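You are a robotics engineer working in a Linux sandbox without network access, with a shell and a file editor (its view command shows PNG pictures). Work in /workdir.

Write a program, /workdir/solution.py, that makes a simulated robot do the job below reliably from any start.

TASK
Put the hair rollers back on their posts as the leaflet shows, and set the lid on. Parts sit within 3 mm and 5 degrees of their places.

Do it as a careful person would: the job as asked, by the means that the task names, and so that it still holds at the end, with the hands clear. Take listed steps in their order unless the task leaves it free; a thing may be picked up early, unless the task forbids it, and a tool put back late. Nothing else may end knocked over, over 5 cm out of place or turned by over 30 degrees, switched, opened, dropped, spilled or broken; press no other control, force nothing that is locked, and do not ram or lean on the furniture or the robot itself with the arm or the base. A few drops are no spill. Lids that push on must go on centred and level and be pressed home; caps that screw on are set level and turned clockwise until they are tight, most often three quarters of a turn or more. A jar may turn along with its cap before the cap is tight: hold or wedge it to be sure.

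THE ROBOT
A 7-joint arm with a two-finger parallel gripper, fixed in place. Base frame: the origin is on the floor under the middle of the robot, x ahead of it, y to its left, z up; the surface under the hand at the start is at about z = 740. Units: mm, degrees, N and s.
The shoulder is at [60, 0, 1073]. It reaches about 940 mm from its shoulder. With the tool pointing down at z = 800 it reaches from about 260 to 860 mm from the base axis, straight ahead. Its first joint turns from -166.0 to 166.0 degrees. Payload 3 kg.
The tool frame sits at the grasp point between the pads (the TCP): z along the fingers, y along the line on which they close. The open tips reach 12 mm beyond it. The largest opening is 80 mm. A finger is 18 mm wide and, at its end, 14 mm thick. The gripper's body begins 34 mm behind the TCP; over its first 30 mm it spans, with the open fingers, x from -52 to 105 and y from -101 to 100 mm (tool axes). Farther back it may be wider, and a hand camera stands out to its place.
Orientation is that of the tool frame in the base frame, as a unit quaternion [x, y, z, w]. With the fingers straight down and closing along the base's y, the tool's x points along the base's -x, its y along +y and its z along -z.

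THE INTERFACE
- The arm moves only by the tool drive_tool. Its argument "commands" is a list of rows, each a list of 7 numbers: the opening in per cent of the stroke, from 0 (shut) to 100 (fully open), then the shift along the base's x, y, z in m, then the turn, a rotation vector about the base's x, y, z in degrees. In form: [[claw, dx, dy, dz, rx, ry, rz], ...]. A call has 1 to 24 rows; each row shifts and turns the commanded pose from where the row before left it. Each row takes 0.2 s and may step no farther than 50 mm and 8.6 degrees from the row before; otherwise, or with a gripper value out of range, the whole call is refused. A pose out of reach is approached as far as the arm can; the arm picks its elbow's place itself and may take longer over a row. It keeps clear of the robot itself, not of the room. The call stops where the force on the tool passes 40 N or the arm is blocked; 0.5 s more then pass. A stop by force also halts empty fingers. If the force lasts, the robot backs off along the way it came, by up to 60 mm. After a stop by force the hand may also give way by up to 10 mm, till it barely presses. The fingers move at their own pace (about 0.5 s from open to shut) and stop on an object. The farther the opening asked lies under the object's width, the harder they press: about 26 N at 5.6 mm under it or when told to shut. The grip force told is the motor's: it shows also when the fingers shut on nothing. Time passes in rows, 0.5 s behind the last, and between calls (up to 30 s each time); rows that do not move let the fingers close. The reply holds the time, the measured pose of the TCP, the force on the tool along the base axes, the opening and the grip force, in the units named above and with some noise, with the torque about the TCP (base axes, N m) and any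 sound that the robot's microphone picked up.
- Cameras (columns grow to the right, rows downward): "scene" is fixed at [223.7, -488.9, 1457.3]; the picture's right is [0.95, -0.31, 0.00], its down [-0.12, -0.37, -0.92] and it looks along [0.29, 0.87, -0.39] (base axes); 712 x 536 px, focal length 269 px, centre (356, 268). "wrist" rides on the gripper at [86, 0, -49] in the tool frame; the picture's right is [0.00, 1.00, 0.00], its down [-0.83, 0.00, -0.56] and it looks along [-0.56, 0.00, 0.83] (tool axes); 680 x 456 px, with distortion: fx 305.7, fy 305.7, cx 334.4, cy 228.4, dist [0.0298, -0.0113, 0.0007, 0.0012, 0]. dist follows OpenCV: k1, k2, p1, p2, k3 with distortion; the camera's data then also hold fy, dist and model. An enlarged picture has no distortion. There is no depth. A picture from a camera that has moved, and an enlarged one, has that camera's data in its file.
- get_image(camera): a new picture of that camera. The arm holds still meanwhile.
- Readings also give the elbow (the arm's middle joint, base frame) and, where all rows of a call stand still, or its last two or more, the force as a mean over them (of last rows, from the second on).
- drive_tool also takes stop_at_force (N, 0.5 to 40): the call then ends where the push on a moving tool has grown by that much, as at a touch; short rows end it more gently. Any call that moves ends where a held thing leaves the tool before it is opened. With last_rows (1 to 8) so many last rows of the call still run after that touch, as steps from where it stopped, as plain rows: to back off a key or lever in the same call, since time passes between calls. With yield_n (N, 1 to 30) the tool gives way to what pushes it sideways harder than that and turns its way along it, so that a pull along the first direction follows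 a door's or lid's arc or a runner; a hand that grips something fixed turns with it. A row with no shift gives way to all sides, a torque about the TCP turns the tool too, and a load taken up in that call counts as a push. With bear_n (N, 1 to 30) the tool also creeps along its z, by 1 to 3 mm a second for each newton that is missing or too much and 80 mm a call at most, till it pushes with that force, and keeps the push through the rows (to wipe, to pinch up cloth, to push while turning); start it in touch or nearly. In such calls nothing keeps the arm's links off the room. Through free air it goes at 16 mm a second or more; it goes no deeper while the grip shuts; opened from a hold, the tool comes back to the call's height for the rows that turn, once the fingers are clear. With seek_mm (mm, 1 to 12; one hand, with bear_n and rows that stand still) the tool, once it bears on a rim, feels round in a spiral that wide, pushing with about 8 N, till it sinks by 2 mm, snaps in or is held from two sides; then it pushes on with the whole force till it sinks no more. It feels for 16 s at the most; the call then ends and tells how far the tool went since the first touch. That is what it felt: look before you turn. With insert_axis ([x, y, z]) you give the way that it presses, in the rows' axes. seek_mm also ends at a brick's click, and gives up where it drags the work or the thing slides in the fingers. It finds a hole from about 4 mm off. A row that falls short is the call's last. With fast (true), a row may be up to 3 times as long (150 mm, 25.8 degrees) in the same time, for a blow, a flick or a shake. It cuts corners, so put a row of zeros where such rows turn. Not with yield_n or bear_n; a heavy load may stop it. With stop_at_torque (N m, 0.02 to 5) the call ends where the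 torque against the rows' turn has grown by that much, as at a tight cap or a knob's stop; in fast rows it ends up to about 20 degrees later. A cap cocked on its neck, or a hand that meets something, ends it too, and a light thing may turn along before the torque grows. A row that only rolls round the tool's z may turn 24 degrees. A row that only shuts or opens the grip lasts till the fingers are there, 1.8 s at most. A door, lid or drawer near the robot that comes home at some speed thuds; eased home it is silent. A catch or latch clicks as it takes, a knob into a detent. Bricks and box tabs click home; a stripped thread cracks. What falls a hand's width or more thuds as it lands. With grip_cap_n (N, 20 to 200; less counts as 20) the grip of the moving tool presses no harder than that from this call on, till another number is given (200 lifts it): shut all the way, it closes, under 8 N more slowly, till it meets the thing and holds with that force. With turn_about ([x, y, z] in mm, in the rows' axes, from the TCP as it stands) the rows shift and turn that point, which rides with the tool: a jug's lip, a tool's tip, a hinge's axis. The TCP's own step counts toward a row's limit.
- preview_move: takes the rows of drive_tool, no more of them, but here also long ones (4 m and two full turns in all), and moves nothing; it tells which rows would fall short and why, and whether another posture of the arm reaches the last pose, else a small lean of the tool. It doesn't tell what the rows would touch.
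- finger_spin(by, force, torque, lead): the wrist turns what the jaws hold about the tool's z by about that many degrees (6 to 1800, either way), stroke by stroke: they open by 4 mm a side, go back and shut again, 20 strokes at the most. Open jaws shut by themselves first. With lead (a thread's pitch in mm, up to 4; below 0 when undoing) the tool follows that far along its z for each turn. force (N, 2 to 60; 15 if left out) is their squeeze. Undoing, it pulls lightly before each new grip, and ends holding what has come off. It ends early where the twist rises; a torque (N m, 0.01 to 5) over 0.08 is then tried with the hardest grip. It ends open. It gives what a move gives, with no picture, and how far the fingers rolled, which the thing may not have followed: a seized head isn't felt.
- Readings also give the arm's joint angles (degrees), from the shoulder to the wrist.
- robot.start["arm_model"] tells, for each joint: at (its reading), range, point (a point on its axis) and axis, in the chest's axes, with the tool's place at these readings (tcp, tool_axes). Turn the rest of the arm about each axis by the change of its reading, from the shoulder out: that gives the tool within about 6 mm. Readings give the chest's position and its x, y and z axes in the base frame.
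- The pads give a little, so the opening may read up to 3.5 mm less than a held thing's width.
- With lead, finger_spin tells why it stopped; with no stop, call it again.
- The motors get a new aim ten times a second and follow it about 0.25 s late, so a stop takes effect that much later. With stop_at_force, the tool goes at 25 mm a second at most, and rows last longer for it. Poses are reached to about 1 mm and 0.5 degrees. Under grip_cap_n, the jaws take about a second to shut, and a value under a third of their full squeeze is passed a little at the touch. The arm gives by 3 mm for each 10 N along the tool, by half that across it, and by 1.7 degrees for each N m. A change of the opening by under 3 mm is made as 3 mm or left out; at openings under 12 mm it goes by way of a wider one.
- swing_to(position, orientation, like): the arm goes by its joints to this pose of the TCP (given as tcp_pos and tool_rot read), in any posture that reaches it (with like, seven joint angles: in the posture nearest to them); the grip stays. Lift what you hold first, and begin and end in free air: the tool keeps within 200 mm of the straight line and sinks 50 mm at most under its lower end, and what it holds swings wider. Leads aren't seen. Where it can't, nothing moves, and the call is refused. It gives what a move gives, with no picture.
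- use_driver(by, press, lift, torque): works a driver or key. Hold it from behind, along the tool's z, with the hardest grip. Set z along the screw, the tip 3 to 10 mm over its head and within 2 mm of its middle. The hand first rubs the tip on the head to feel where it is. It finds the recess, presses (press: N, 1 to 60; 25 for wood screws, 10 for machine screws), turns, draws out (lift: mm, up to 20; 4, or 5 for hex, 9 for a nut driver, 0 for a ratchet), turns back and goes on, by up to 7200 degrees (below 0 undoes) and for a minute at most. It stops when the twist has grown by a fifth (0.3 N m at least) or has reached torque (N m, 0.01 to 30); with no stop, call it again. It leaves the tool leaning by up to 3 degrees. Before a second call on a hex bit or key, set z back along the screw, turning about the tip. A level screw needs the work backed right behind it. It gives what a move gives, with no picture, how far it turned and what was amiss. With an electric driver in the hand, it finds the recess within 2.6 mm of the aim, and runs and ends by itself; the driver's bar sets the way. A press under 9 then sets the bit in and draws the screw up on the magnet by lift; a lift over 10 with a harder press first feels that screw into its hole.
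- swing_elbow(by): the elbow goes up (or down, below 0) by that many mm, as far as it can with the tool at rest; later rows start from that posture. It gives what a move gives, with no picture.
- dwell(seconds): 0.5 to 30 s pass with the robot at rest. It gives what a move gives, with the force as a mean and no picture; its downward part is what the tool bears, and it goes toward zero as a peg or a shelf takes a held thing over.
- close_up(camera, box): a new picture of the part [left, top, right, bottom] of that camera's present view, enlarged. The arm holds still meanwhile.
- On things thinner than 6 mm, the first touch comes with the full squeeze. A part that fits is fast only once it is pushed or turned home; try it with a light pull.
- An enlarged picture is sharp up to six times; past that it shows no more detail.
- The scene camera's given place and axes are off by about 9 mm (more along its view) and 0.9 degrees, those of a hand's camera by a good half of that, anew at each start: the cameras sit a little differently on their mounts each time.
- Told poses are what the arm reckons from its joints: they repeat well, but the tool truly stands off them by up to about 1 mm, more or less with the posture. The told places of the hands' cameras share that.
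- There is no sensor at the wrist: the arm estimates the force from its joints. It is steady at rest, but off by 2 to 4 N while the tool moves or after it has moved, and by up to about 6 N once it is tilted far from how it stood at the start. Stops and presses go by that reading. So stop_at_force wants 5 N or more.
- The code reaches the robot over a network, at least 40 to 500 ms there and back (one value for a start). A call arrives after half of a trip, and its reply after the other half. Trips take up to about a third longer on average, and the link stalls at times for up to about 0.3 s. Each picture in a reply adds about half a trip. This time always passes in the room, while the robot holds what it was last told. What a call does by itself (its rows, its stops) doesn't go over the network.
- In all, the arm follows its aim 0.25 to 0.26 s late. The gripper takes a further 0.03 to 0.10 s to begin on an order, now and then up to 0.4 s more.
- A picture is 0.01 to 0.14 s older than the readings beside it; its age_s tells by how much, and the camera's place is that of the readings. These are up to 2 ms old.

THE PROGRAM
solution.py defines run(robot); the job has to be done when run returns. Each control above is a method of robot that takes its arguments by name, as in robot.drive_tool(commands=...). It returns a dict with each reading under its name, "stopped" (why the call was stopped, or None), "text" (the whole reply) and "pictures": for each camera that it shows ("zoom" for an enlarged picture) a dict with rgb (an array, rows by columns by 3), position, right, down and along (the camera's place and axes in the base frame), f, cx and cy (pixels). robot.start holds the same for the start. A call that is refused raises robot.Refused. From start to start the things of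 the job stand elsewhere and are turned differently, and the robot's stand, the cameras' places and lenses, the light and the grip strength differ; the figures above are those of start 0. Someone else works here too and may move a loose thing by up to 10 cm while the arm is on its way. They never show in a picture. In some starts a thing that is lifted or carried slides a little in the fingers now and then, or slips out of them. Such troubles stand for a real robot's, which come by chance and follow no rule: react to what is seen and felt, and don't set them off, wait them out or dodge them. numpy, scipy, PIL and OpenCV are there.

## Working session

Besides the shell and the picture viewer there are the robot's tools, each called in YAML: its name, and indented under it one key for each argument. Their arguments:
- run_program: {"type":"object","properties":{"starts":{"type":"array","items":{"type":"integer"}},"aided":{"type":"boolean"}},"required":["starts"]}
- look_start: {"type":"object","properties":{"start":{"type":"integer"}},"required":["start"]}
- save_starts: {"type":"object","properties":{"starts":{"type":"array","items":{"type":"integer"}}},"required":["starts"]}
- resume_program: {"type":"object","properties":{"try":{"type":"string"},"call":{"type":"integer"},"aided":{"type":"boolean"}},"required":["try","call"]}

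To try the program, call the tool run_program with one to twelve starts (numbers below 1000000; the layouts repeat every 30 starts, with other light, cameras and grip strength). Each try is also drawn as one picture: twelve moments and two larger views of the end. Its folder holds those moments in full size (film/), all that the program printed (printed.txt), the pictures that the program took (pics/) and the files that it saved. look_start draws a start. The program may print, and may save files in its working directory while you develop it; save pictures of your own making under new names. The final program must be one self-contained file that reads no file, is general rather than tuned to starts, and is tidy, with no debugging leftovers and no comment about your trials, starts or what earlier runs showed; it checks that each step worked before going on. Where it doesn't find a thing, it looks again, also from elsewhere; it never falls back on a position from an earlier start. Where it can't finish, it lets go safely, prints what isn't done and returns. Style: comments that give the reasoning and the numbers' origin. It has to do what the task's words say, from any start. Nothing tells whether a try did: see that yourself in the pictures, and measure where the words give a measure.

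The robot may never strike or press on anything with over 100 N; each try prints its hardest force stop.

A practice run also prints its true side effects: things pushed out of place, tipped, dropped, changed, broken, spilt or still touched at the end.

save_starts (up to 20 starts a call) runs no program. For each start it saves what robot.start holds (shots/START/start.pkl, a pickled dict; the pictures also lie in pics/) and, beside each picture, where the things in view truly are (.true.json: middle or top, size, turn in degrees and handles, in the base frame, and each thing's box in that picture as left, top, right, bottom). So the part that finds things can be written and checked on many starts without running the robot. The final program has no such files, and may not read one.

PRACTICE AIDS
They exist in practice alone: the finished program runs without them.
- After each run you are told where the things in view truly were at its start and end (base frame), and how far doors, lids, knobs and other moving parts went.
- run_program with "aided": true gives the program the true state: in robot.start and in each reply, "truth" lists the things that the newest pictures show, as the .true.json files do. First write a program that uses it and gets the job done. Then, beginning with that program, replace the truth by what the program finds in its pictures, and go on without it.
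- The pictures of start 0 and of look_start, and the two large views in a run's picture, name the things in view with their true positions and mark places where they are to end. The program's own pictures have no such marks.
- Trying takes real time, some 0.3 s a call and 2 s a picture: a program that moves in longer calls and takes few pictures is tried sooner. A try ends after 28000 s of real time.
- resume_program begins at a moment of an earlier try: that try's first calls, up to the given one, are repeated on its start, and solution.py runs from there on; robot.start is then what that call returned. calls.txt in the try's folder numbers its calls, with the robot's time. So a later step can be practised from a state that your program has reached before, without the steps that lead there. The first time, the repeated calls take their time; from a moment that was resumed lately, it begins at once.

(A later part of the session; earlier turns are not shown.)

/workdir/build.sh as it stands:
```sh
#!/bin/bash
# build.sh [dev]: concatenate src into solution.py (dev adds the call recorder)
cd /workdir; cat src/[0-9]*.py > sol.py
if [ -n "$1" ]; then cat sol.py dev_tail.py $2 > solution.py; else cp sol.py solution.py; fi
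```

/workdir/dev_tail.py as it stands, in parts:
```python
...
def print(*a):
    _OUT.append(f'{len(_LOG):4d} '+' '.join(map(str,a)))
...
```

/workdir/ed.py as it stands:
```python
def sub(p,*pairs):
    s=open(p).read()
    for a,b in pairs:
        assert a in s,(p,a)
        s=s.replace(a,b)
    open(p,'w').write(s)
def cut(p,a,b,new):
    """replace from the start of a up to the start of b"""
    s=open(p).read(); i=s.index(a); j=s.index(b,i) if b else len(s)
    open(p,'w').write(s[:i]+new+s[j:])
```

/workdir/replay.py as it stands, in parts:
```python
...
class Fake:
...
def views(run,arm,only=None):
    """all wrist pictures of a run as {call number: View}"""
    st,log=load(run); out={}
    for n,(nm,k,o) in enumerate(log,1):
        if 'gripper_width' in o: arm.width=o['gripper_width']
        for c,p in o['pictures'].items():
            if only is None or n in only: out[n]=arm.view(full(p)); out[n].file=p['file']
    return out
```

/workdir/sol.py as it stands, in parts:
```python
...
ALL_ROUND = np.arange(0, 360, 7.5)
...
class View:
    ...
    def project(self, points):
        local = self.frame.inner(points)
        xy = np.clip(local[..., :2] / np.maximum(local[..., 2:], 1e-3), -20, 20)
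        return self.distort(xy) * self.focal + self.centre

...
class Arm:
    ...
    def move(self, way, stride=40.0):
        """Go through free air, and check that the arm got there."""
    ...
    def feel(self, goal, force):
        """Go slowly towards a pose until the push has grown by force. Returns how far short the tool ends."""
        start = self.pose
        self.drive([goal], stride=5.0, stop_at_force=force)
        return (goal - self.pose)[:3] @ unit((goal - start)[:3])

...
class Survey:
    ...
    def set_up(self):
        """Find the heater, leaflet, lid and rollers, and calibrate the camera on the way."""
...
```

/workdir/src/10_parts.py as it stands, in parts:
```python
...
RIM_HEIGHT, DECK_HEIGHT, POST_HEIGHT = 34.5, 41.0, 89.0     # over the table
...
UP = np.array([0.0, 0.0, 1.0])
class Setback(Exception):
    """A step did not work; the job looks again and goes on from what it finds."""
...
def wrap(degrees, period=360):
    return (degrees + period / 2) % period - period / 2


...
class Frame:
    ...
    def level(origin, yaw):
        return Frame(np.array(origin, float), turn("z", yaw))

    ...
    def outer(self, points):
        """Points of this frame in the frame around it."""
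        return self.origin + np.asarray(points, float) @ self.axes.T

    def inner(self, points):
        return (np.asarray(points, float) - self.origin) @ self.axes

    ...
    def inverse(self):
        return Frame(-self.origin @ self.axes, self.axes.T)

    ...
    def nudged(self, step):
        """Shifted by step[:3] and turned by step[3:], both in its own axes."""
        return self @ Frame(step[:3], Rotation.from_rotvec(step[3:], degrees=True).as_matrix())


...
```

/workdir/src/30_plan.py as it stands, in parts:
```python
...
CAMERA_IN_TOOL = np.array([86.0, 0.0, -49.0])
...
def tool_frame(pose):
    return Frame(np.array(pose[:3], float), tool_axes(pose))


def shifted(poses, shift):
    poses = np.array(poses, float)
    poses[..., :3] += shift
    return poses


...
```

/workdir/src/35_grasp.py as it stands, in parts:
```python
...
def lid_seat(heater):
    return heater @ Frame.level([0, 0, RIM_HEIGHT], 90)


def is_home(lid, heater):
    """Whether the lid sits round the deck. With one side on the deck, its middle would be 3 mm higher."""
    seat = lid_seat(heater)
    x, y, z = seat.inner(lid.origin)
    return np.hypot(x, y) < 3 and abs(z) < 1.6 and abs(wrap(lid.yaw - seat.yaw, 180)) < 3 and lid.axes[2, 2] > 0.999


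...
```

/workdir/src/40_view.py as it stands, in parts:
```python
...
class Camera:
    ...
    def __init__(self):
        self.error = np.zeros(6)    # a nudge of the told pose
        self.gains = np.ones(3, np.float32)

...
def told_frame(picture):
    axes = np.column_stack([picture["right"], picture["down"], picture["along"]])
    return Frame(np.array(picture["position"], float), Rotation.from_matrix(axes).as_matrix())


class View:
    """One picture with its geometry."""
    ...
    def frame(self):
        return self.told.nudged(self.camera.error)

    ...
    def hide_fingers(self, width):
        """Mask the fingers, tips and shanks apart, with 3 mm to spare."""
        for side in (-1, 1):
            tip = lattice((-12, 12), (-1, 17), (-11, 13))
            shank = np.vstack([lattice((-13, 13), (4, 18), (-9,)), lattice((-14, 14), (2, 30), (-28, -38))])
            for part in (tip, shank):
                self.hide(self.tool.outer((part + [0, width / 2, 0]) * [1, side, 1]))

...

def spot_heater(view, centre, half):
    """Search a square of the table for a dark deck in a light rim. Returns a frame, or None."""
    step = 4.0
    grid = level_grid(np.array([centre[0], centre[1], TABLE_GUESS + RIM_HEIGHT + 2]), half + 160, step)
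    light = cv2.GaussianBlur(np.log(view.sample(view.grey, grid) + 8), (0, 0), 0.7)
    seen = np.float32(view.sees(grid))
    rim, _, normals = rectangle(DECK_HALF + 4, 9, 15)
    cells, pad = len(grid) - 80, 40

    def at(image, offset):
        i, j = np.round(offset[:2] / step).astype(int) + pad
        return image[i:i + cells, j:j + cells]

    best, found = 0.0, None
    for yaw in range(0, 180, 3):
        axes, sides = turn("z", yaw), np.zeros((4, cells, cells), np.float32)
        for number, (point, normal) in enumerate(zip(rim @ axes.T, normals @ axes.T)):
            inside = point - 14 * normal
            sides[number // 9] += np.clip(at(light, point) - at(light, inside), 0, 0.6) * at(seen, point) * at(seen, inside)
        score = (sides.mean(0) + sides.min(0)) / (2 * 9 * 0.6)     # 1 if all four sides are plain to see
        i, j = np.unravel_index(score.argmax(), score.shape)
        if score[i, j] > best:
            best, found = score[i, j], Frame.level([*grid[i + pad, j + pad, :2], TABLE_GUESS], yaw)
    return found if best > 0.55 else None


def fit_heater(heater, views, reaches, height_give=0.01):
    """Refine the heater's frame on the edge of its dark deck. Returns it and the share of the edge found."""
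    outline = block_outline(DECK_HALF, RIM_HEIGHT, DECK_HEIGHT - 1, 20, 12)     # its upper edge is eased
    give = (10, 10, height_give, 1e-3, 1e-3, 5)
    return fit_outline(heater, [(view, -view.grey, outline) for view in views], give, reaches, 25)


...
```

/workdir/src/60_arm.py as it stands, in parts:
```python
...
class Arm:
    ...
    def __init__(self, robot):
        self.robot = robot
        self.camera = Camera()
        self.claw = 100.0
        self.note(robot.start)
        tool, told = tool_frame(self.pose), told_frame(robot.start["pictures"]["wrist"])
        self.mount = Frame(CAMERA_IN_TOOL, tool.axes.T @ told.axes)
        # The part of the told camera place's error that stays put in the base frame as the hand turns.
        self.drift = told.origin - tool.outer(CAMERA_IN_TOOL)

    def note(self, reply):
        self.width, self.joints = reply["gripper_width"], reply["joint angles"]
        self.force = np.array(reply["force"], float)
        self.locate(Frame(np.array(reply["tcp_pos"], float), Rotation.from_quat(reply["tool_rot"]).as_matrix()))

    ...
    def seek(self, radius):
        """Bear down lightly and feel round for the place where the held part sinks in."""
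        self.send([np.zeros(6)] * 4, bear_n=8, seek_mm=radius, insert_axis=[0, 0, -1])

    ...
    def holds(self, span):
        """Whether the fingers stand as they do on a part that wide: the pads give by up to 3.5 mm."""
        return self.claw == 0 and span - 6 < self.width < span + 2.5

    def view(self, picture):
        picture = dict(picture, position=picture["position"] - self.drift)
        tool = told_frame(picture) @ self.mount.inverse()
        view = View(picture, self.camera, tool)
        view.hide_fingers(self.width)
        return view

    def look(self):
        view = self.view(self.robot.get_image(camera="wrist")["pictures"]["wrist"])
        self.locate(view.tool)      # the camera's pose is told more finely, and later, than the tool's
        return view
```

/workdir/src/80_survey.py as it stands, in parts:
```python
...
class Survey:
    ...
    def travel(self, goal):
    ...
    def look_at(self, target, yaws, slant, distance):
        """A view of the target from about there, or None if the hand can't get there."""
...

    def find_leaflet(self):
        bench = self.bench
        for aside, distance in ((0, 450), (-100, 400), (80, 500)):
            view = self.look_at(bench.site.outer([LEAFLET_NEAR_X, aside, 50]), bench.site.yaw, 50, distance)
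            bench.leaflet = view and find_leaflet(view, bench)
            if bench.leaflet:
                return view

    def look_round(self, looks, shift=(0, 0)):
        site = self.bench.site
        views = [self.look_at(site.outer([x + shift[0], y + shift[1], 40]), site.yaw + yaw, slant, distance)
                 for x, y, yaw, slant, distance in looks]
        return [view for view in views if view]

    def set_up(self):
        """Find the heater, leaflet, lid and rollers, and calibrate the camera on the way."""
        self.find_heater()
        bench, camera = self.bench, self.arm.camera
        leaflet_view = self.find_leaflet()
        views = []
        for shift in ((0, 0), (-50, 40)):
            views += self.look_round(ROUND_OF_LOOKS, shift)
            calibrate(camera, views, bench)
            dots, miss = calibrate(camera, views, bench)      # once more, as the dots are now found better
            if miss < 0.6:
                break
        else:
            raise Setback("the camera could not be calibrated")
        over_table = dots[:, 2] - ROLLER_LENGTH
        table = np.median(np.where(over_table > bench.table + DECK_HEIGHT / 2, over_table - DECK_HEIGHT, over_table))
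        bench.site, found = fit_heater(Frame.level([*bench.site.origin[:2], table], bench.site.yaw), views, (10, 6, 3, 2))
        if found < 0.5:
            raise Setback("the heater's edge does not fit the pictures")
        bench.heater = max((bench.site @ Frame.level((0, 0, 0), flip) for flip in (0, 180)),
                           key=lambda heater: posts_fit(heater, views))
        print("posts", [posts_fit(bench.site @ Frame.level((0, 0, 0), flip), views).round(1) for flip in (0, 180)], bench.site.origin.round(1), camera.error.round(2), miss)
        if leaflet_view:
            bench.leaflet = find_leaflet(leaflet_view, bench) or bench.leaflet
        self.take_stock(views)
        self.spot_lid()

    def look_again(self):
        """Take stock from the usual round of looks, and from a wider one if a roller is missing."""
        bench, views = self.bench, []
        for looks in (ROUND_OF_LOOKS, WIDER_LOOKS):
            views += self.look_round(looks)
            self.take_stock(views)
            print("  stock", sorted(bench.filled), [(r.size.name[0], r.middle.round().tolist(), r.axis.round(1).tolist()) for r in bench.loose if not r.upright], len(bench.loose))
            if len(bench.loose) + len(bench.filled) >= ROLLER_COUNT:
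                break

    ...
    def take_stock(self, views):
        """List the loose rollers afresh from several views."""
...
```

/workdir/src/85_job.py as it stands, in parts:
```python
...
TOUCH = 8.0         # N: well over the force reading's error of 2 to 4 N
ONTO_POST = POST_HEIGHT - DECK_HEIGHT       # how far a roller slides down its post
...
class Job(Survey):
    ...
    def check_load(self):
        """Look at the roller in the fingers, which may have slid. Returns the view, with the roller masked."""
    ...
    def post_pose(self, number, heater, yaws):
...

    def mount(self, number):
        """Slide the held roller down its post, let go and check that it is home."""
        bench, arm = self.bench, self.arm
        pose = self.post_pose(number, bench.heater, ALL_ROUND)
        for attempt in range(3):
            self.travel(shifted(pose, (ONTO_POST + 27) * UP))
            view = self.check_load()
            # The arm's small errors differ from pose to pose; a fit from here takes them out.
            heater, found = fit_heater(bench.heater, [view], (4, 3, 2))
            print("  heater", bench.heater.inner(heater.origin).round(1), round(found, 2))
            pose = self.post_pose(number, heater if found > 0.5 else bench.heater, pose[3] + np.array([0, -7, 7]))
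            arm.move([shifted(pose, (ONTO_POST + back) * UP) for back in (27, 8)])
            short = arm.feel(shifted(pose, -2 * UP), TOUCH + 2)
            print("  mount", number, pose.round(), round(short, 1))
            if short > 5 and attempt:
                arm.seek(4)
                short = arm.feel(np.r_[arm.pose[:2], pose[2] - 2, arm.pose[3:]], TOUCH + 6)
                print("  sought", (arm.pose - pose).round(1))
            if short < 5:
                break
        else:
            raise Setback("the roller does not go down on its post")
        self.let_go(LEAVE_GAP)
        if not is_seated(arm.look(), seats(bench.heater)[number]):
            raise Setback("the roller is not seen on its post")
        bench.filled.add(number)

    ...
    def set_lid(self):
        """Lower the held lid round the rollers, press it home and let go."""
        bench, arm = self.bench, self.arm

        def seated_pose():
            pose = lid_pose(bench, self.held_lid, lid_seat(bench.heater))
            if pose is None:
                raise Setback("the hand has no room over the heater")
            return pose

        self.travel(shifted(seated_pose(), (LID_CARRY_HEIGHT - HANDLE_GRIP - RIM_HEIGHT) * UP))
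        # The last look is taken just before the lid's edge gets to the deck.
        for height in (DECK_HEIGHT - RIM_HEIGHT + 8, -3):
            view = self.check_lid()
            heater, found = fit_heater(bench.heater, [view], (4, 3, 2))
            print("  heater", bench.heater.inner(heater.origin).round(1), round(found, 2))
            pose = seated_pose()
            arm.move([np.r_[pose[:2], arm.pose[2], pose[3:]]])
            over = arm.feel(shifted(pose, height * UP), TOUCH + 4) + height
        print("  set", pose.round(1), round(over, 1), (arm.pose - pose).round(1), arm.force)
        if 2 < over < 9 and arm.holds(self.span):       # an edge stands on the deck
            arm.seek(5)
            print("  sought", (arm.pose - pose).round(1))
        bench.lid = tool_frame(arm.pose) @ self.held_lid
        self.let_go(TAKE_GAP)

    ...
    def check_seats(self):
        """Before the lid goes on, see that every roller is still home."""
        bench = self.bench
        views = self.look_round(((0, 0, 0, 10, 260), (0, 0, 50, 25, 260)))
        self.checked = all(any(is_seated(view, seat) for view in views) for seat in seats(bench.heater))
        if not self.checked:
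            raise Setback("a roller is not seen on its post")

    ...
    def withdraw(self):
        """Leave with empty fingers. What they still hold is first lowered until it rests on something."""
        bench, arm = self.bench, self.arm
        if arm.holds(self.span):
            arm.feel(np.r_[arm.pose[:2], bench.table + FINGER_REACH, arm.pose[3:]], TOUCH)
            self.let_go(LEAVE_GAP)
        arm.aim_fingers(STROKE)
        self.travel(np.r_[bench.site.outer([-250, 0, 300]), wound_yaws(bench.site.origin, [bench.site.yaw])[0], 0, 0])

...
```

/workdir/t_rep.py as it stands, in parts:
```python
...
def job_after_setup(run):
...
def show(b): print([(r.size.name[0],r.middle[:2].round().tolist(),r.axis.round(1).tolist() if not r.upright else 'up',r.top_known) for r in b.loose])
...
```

View /workdir/v/a.png

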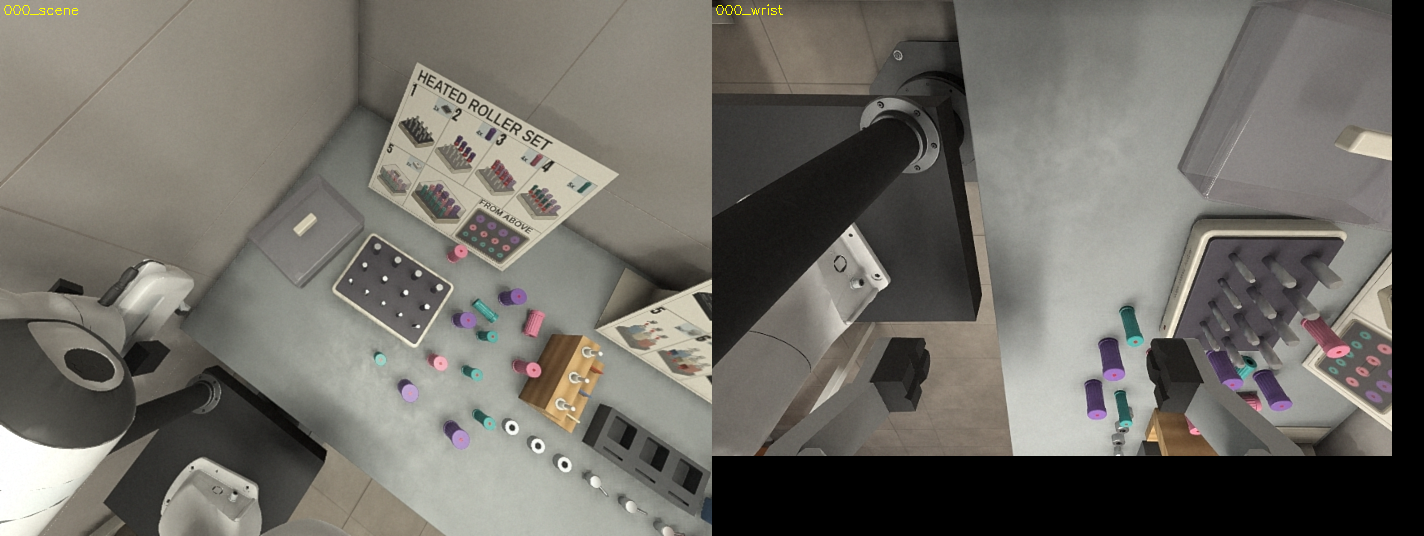

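```bash
cd /workdir
cat > /tmp/e4.py <<'EOF'
from ed import *
sub('src/40_view.py',('''        self.error = np.zeros(6)    # a nudge of the told pose
''','''        self.drift = np.zeros(3)    # the part of the told place's error that stays put in the base frame
        self.error = np.zeros(6)    # the part that turns with the camera, as a nudge of the told pose
'''),('''        return self.told.nudged(self.camera.error)''','''        return Frame(self.told.origin - self.camera.drift, self.told.axes).nudged(self.camera.error)'''))
cut('src/60_arm.py','''        tool, told = tool_frame(self.pose), told_frame(robot''','''    def note(self''','''        self.camera_axes = tool_frame(self.pose).axes.T @ told_frame(robot.start["pictures"]["wrist"]).axes
        # The told camera place is off its nominal one by a part that turns with the hand (up to 5 mm)
        # and a part that doesn't (1.5 mm). Each picture adds three equations for them, good to 0.2 mm.
        self.equations = [np.column_stack([np.diag(0.2 / np.repeat([5, 1.5], 3)), np.zeros(6)])]

''')
cut('src/60_arm.py','''    def view(self, picture):''','''    def look(self''','''    def view(self, picture):
        """A hand-camera picture that was taken in the present pose."""
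        tool, told = tool_frame(self.pose), told_frame(picture)
        self.equations.append(np.column_stack([tool.axes, np.eye(3), told.origin - tool.outer(CAMERA_IN_TOOL)]))
        rows = np.vstack(self.equations)
        turning, self.camera.drift = np.linalg.lstsq(rows[:, :6], rows[:, 6], rcond=None)[0].reshape(2, 3)
        mount = Frame(CAMERA_IN_TOOL + turning, self.camera_axes)
        view = View(picture, self.camera, Frame(told.origin - self.camera.drift, told.axes) @ mount.inverse())
        view.hide_fingers(self.width)
        return view

''')
cut('src/80_survey.py','''        bench.site, found = fit_heater(Frame.level([*bench.site.origin[:2], table]''','''        bench.heater = max(''','''        bench.site.origin[2] = table
        self.refit_heater(views)
        bench.site = bench.heater
''')
sub('src/80_survey.py',('''    def find_leaflet(self):''','''    def refit_heater(self, views):
        """The heater is loose too: fit it where it was, and if that fits poorly search round about."""
        bench = self.bench

        def fit(guess):
            yaw = bench.heater.yaw + wrap(guess.yaw - bench.heater.yaw, 180)
            return fit_heater(Frame.level([*guess.origin[:2], bench.table], yaw), views, (8, 5, 3, 2))

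        heater, found = fit(bench.heater)
        if found < 0.7:
            guesses = filter(None, (spot_heater(view, bench.heater.origin, 130) for view in views))
            heater, found = max([(heater, found), *map(fit, guesses)], key=lambda option: option[1])
        print("  refit", bench.heater.inner(heater.origin).round(1), round(heater.yaw - bench.heater.yaw, 1), round(found, 2))
        if found < 0.45:
            raise Setback("the heater's edge does not fit the pictures")
        bench.heater = heater

    def find_leaflet(self):'''),
('''            views += self.look_round(looks)
            self.take_stock(views)''','''            views += self.look_round(looks)
            self.refit_heater(views)
            self.take_stock(views)'''))
sub('src/35_grasp.py',('''    """Whether the lid sits round the deck. With one side on the deck, its middle would be 3 mm higher."""
    seat = lid_seat(heater)
    x, y, z = seat.inner(lid.origin)
    return np.hypot(x, y) < 3 and abs(z) < 1.6 and abs(wrap(lid.yaw - seat.yaw, 180)) < 3 and lid.axes[2, 2] > 0.999
''','''    """Whether the lid sits round the deck, which leaves it 1.5 mm of play.

    Its height decides: with even one side on the deck, its middle would be 3 mm higher.
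    """
    seat = lid_seat(heater)
    x, y, z = seat.inner(lid.origin)
    return np.hypot(x, y) < 8 and abs(z) < 1.6 and abs(wrap(lid.yaw - seat.yaw, 180)) < 5 and lid.axes[2, 2] > 0.999
'''))
sub('src/85_job.py',('''        if 2 < over < 9 and arm.holds(self.span):       # an edge stands on the deck
            arm.seek(5)
            print("  sought", (arm.pose - pose).round(1))
''',''),
('''        views = self.look_round(((0, 0, 0, 10, 260), (0, 0, 50, 25, 260)))
''','''        views = [self.look_at(bench.heater.outer(DECK_HEIGHT * UP), bench.site.yaw + yaw, slant, 290)
                 for yaw, slant in ((0, 10), (70, 20))]
        views = list(filter(None, views))
        self.refit_heater(views)
'''),('[-250, 0, 300]','[-230, -80, 250]'))
sub('replay.py',('''        if 'gripper_width' in o: arm.width=o['gripper_width']''','''        if 'gripper_width' in o: arm.note(o)'''))
EOF
python3 /tmp/e4.py; ./build.sh dev; cat > t_tmp.py <<'EOF'
from t_rep import *
Job.spot_lid=lambda s:None
for run,lo in (('018_start17',0),('013_start13',314),('013_start7',280),('013_start3',0),('013_start4',0)):
    j,r=job_after_setup(run); b=j.bench; print(run,j.arm.camera.drift.round(1)); print(len(b.loose))
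    if lo:
        V=replay.views(run,j.arm,set(range(lo,lo+18)))
        for n,v in V.items():
            g=spot_heater(v,b.heater.origin,130); h,f=fit_heater(b.heater,[v],(4,3,2))
            print(n,v.frame.origin.round(),g and b.heater.inner(g.origin).round(),b.heater.inner(h.origin).round(1),round(f,2))
        j.refit_heater(list(V.values())[:6]); j.take_stock(list(V.values())[:6]); print(len(b.filled)); show(b)
EOF
python3 t_tmp.py
```

```text
Traceback (most recent call last):
  File "/workdir/t_tmp.py", line 4, in <module>
    j,r=job_after_setup(run); b=j.bench; print(run,j.arm.camera.drift.round(1)); print(len(b.loose))
        ~~~~~~~~~~~~~~~^^^^^
  File "/workdir/t_rep.py", line 6, in job_after_setup
    r=replay.Fake(run); j=Job(r); j.set_up(); return j,r
                                  ~~~~~~~~^^
  File "/workdir/sol.py", line 1565, in set_up
    views += self.look_round(ROUND_OF_LOOKS, shift)
             ~~~~~~~~~~~~~~~^^^^^^^^^^^^^^^^^^^^^^^
  File "/workdir/sol.py", line 1554, in look_round
    views = [self.look_at(site.outer([x + shift[0], y + shift[1], 40]), site.yaw + yaw, slant, distance)
             ~~~~~~~~~~~~^^^^^^^^^^^^^^^^^^^^^^^^^^^^^^^^^^^^^^^^^^^^^^^^^^^^^^^^^^^^^^^^^^^^^^^^^^^^^^^
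  File "/workdir/sol.py", line 1490, in look_at
    return self.arm.look()
           ~~~~~~~~~~~~~^^
  File "/workdir/sol.py", line 1444, in look
    view = self.view(self.robot.get_image(camera="wrist")["pictures"]["wrist"])
                     ~~~~~~~~~~~~~~~~~~~~^^^^^^^^^^^^^^^^
  File "/workdir/replay.py", line 20, in call
    if nm!=name: raise End(f'call {s.n}: {nm} logged, {name} asked')
                 ^^^^^^^^^^^^^^^^^^^^^^^^^^^^^^^^^^^^^^^^^^^^^^^^^^^
replay.End: call 13: drive_tool logged, get_image asked
```

```bash
cd /workdir; cat > t_rep.py <<'EOF'
import sys,replay,numpy as np
np.set_printoptions(suppress=True,linewidth=170)
import sol
from sol import *
def job_of(run):
    """a Job whose moves are skipped and whose looks give the log's pictures in turn"""
    r=replay.Fake(run); j=Job(r); arm=j.arm; look=arm.look
    def nxt():
        while r.log[r.n][0]!='get_image':
            if 'tcp_pos' in r.log[r.n][2]: arm.note(r.log[r.n][2])
            r.n+=1
        return look()
    arm.look=nxt; j.travel=lambda goal:None; arm.move=lambda *a,**k:None
    return j,r
def job_after_setup(run):
    j,r=job_of(run); j.set_up(); return j,r
def show(b): print([(r.size.name[0],r.middle.round().tolist(),r.axis.round(1).tolist() if not r.upright else 'up',r.top_known) for r in b.loose])
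def draw(view,pts,col=(0,255,0),im=None,k=2):
    if im is None: im=cv2.resize(np.clip(view.rgb,0,255).astype(np.uint8)[...,::-1],None,fx=k,fy=k,interpolation=cv2.INTER_CUBIC)
    for p in (view.project(pts)+0.5)*k-0.5: cv2.circle(im,tuple(np.round(p*8).astype(int)),8,col,-1,cv2.LINE_AA,3)
    return im
EOF
python3 t_tmp.py
```

```text
  refit [-15.6   2.9  -0. ] 0.3 0.91
posts [np.float32(9.3), np.float32(3.6)] [ 69.3 634.3 740.8] [  2.25  -5.46 -18.68   0.3    0.22  -0.21] 0.058364361682247075
018_start17 [-0.7 -0.7  0.3]
13
  refit [ 2.3 -0.6  0. ] 0.2 0.91
posts [np.float32(10.2), np.float32(4.0)] [634.4 330.  740.7] [-3.2   2.41 -0.99  0.09  0.44 -0.03] 0.04101354622051744
013_start13 [-1.2  0.1  0.4]
13
318 [ 565.  316. 1044.] None [-0.6  0.7 -0. ] 0.55
320 [ 432.  140. 1062.] None [0.1 0.4 0. ] 0.65
322 [ 611.  199. 1037.] None [-0.5  0.2 -0. ] 0.86
324 [ 714.  102. 1036.] None [0. 0. 0.] 0.0
326 [ 636.   15. 1045.] None [-0.6  0.5  0. ] 0.77
328 [ 785.  189. 1044.] None [-0.4  0.3  0. ] 0.77
331 [ 494.  562. 1055.] None [-0.4  0.4 -0. ] 0.65
  refit [-0.5  0.4  0. ] 0.0 0.69
13
[]
  refit [-0.6 -2.6 -0. ] -0.2 0.92
posts [np.float32(9.1), np.float32(4.1)] [427.6 540.9 739.9] [-0.33  0.35 -2.55  0.05 -0.22  0.12] 0.11402337375066711
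013_start7 [-1.5 -0.1  0.7]
13
281 [ 385.  484. 1043.] None [-0.1 -0.2 -0. ] 0.54
283 [ 416.  263. 1063.] None [-0.5 -0.2  0. ] 0.66
285 [ 503.  436. 1037.] None [-0.4 -0.4 -0. ] 0.88
287 [ 606.  413. 1015.] None [-0.2 -0.6 -0. ] 1.0
289 [ 650.  316. 1046.] None [-0.2 -0.1  0. ] 0.77
291 [ 638.  545. 1043.] None [-0.5 -0.1  0. ] 0.78
294 [ 156.  602. 1054.] None [-0.5  0.1  0. ] 0.67
296 [197. 631. 950.] None [-0.4  0.2  0. ] 0.77
  refit [-0.3 -0.2  0. ] -0.1 0.7
13
[]
  refit [ 6.3  2.8 -0. ] -0.0 0.86
posts [np.float32(9.2), np.float32(4.0)] [635.4 429.4 739.6] [ 2.36  7.87  3.67  0.31 -0.09 -0.01] 0.11443887397322651
013_start3 [ 0.6 -1.2  0.9]
13
  refit [-4.2 -4.  -0. ] -0.2 0.88
posts [np.float32(9.3), np.float32(3.9)] [635.3 329.4 741. ] [-5.28  2.09 -6.87  0.18  0.17  0.2 ] 0.09343240421511102
013_start4 [ 1.  -0.2  0.4]
13
```

```bash
cd /workdir; cat > /tmp/e5.py <<'EOF'
from ed import *
sub('src/40_view.py',('def spot_heater(view, centre, half):','def spot_heater(view, centre, half, least=0.55):'),('return found if best > 0.55 else None','return found if best > least else None'))
sub('src/80_survey.py',('''            guesses = filter(None, (spot_heater(view, bench.heater.origin, 130) for view in views))''','''            # Seated rollers hide much of the rim, so a faint match is worth a fit.
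            guesses = filter(None, (spot_heater(view, bench.heater.origin, 130, least=0.15) for view in views))'''),('if found < 0.7:','if found < 0.6:'))
EOF
python3 /tmp/e5.py; ./build.sh dev; cat > t_tmp.py <<'EOF'
from t_rep import *
Job.spot_lid=lambda s:None
for run,lo in (('013_start13',314),('013_start7',280)):
    j,r=job_after_setup(run); b=j.bench; H=b.heater
    V=list(replay.views(run,j.arm,set(range(lo,lo+18))).values())
    print([(g and b.heater.inner(g.origin).round()[:2].tolist()) for v in V for g in [spot_heater(v,b.heater.origin,130,0.15)]])
    for d in ((0,30,0),(60,0,0),(70,-70,10),(0,12,0),(14,0,0)):
        b.heater=H@Frame.level([d[0],d[1],0],d[2]); j.refit_heater(V[:1]+V[4:5]); print(H.inner(b.heater.origin).round(1))
EOF
python3 t_tmp.py
```

```text
  refit [ 2.3 -0.6  0. ] 0.2 0.91
posts [np.float32(10.2), np.float32(4.0)] [634.4 330.  740.7] [-3.2   2.41 -0.99  0.09  0.44 -0.03] 0.04101354622051744
[[-2.0, -2.0], [2.0, -6.0], None, None, [-2.0, 2.0], [-2.0, 2.0], [18.0, 14.0]]
  refit [ -0.6 -29.5  -0. ] 0.0 0.65
[-0.6  0.5 -0. ]
  refit [-60.6   0.5  -0. ] 0.0 0.65
[-0.6  0.5 -0. ]
  refit [-57.3  81.7  -0. ] -10.0 0.65
[-0.6  0.5 -0. ]
  refit [ -0.6 -11.5  -0. ] 0.0 0.65
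[-0.6  0.5 -0. ]
  refit [-14.6   0.5  -0. ] 0.0 0.65
[-0.6  0.5 -0. ]
  refit [-0.6 -2.6 -0. ] -0.2 0.92
posts [np.float32(9.1), np.float32(4.1)] [427.6 540.9 739.9] [-0.33  0.35 -2.55  0.05 -0.22  0.12] 0.11402337375066711
[[-0.0, -3.0], [8.0, -17.0], None, None, [0.0, 3.0], [0.0, 3.0], [14.0, 17.0], [26.0, 113.0]]
  refit [ -0.2 -30.1   0. ] -0.2 0.65
[-0.2 -0.1  0. ]
  refit [-60.2  -0.1   0. ] -0.2 0.65
[-0.2 -0.1  0. ]
  refit [-57.  81.   0.] -10.2 0.65
[-0.2 -0.1  0. ]
  refit [ -0.2 -12.1  -0. ] -0.2 0.65
[-0.2 -0.1 -0. ]
  refit [-14.2  -0.1  -0. ] -0.2 0.65
[-0.2 -0.1 -0. ]
```

```bash
cd /workdir; grep -h " heater" runs/013_*/out.txt | awk '{print $NF}' | sort -n | tr '\n' ' '; cat > /tmp/e6.py <<'EOF'
from ed import *
sub('src/80_survey.py',('''    def find_leaflet(self):''','''    def look_over_heater(self):
        """Two views of the whole deck, to which the heater's place is fitted afresh."""
        bench = self.bench
        views = [self.look_at(bench.heater.outer(DECK_HEIGHT * UP), bench.site.yaw + yaw, slant, 290)
                 for yaw, slant in ((0, 10), (70, 20))]
        views = list(filter(None, views))
        self.refit_heater(views)
        return views

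    def find_leaflet(self):'''))
cut('src/85_job.py','''        views = [self.look_at(bench.heater.outer(DECK''','''        self.checked = all''','''        views = self.look_over_heater()
''')
cut('src/85_job.py','''        pose = self.post_pose(number, bench.heater, ALL_ROUND)
        for attempt''','''            short = arm.feel(shifted(pose, -2 * UP), TOUCH + 2)''','''        for attempt in range(3):
            if attempt:
                self.look_over_heater()
            pose = self.post_pose(number, bench.heater, ALL_ROUND)
            self.travel(shifted(pose, (ONTO_POST + 27) * UP))
            view = self.check_load()
            # The arm's small errors differ from pose to pose; a fit from here takes them out.
            heater, found = fit_heater(bench.heater, [view], (4, 3, 2))
            print("  heater", bench.heater.inner(heater.origin).round(1), round(found, 2))
            if found < 0.4 and not attempt:
                continue
            pose = self.post_pose(number, heater if found > 0.5 else bench.heater, pose[3] + np.array([0, -7, 7]))
            arm.move([shifted(pose, (ONTO_POST + back) * UP) for back in (27, 8)])
''')
sub('src/85_job.py',('if short > 5 and attempt:','if short > ONTO_POST - 10 and attempt:      # it stands on the post\'s tip again'))
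EOF
python3 /tmp/e6.py; ./build.sh dev; python3 -c "import sol"; sed -n '/def mount/,/def fill/p' src/85_job.py
```

```text
0.43 0.47 0.47 0.57 0.59 0.6 0.6 0.63 0.63 0.64 0.64 0.65 0.67 0.68 0.72 0.73 0.73 0.74 0.74 0.75 0.77 0.78 0.79 0.79 0.8 0.8 0.8 0.81 0.81 0.81 0.81 0.81 0.81 0.81 0.81 0.82 0.82 0.83 0.84 0.87 0.88 0.91 0.92     def mount(self, number):
        """Slide the held roller down its post, let go and check that it is home."""
        bench, arm = self.bench, self.arm
        for attempt in range(3):
            if attempt:
                self.look_over_heater()
            pose = self.post_pose(number, bench.heater, ALL_ROUND)
            self.travel(shifted(pose, (ONTO_POST + 27) * UP))
            view = self.check_load()
            # The arm's small errors differ from pose to pose; a fit from here takes them out.
            heater, found = fit_heater(bench.heater, [view], (4, 3, 2))
            print("  heater", bench.heater.inner(heater.origin).round(1), round(found, 2))
            if found < 0.4 and not attempt:
                continue
            pose = self.post_pose(number, heater if found > 0.5 else bench.heater, pose[3] + np.array([0, -7, 7]))
            arm.move([shifted(pose, (ONTO_POST + back) * UP) for back in (27, 8)])
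            short = arm.feel(shifted(pose, -2 * UP), TOUCH + 2)
            print("  mount", number, pose.round(), round(short, 1))
            if short > ONTO_POST - 10 and attempt:      # it stands on the post's tip again
                arm.seek(4)
                short = arm.feel(np.r_[arm.pose[:2], pose[2] - 2, arm.pose[3:]], TOUCH + 6)
                print("  sought", (arm.pose - pose).round(1))
            if short < 5:
                break
        else:
            raise Setback("the roller does not go down on its post")
        self.let_go(LEAVE_GAP)
        if not is_seated(arm.look(), seats(bench.heater)[number]):
            raise Setback("the roller is not seen on its post")
        bench.filled.add(number)

    def fill(self, number):
```

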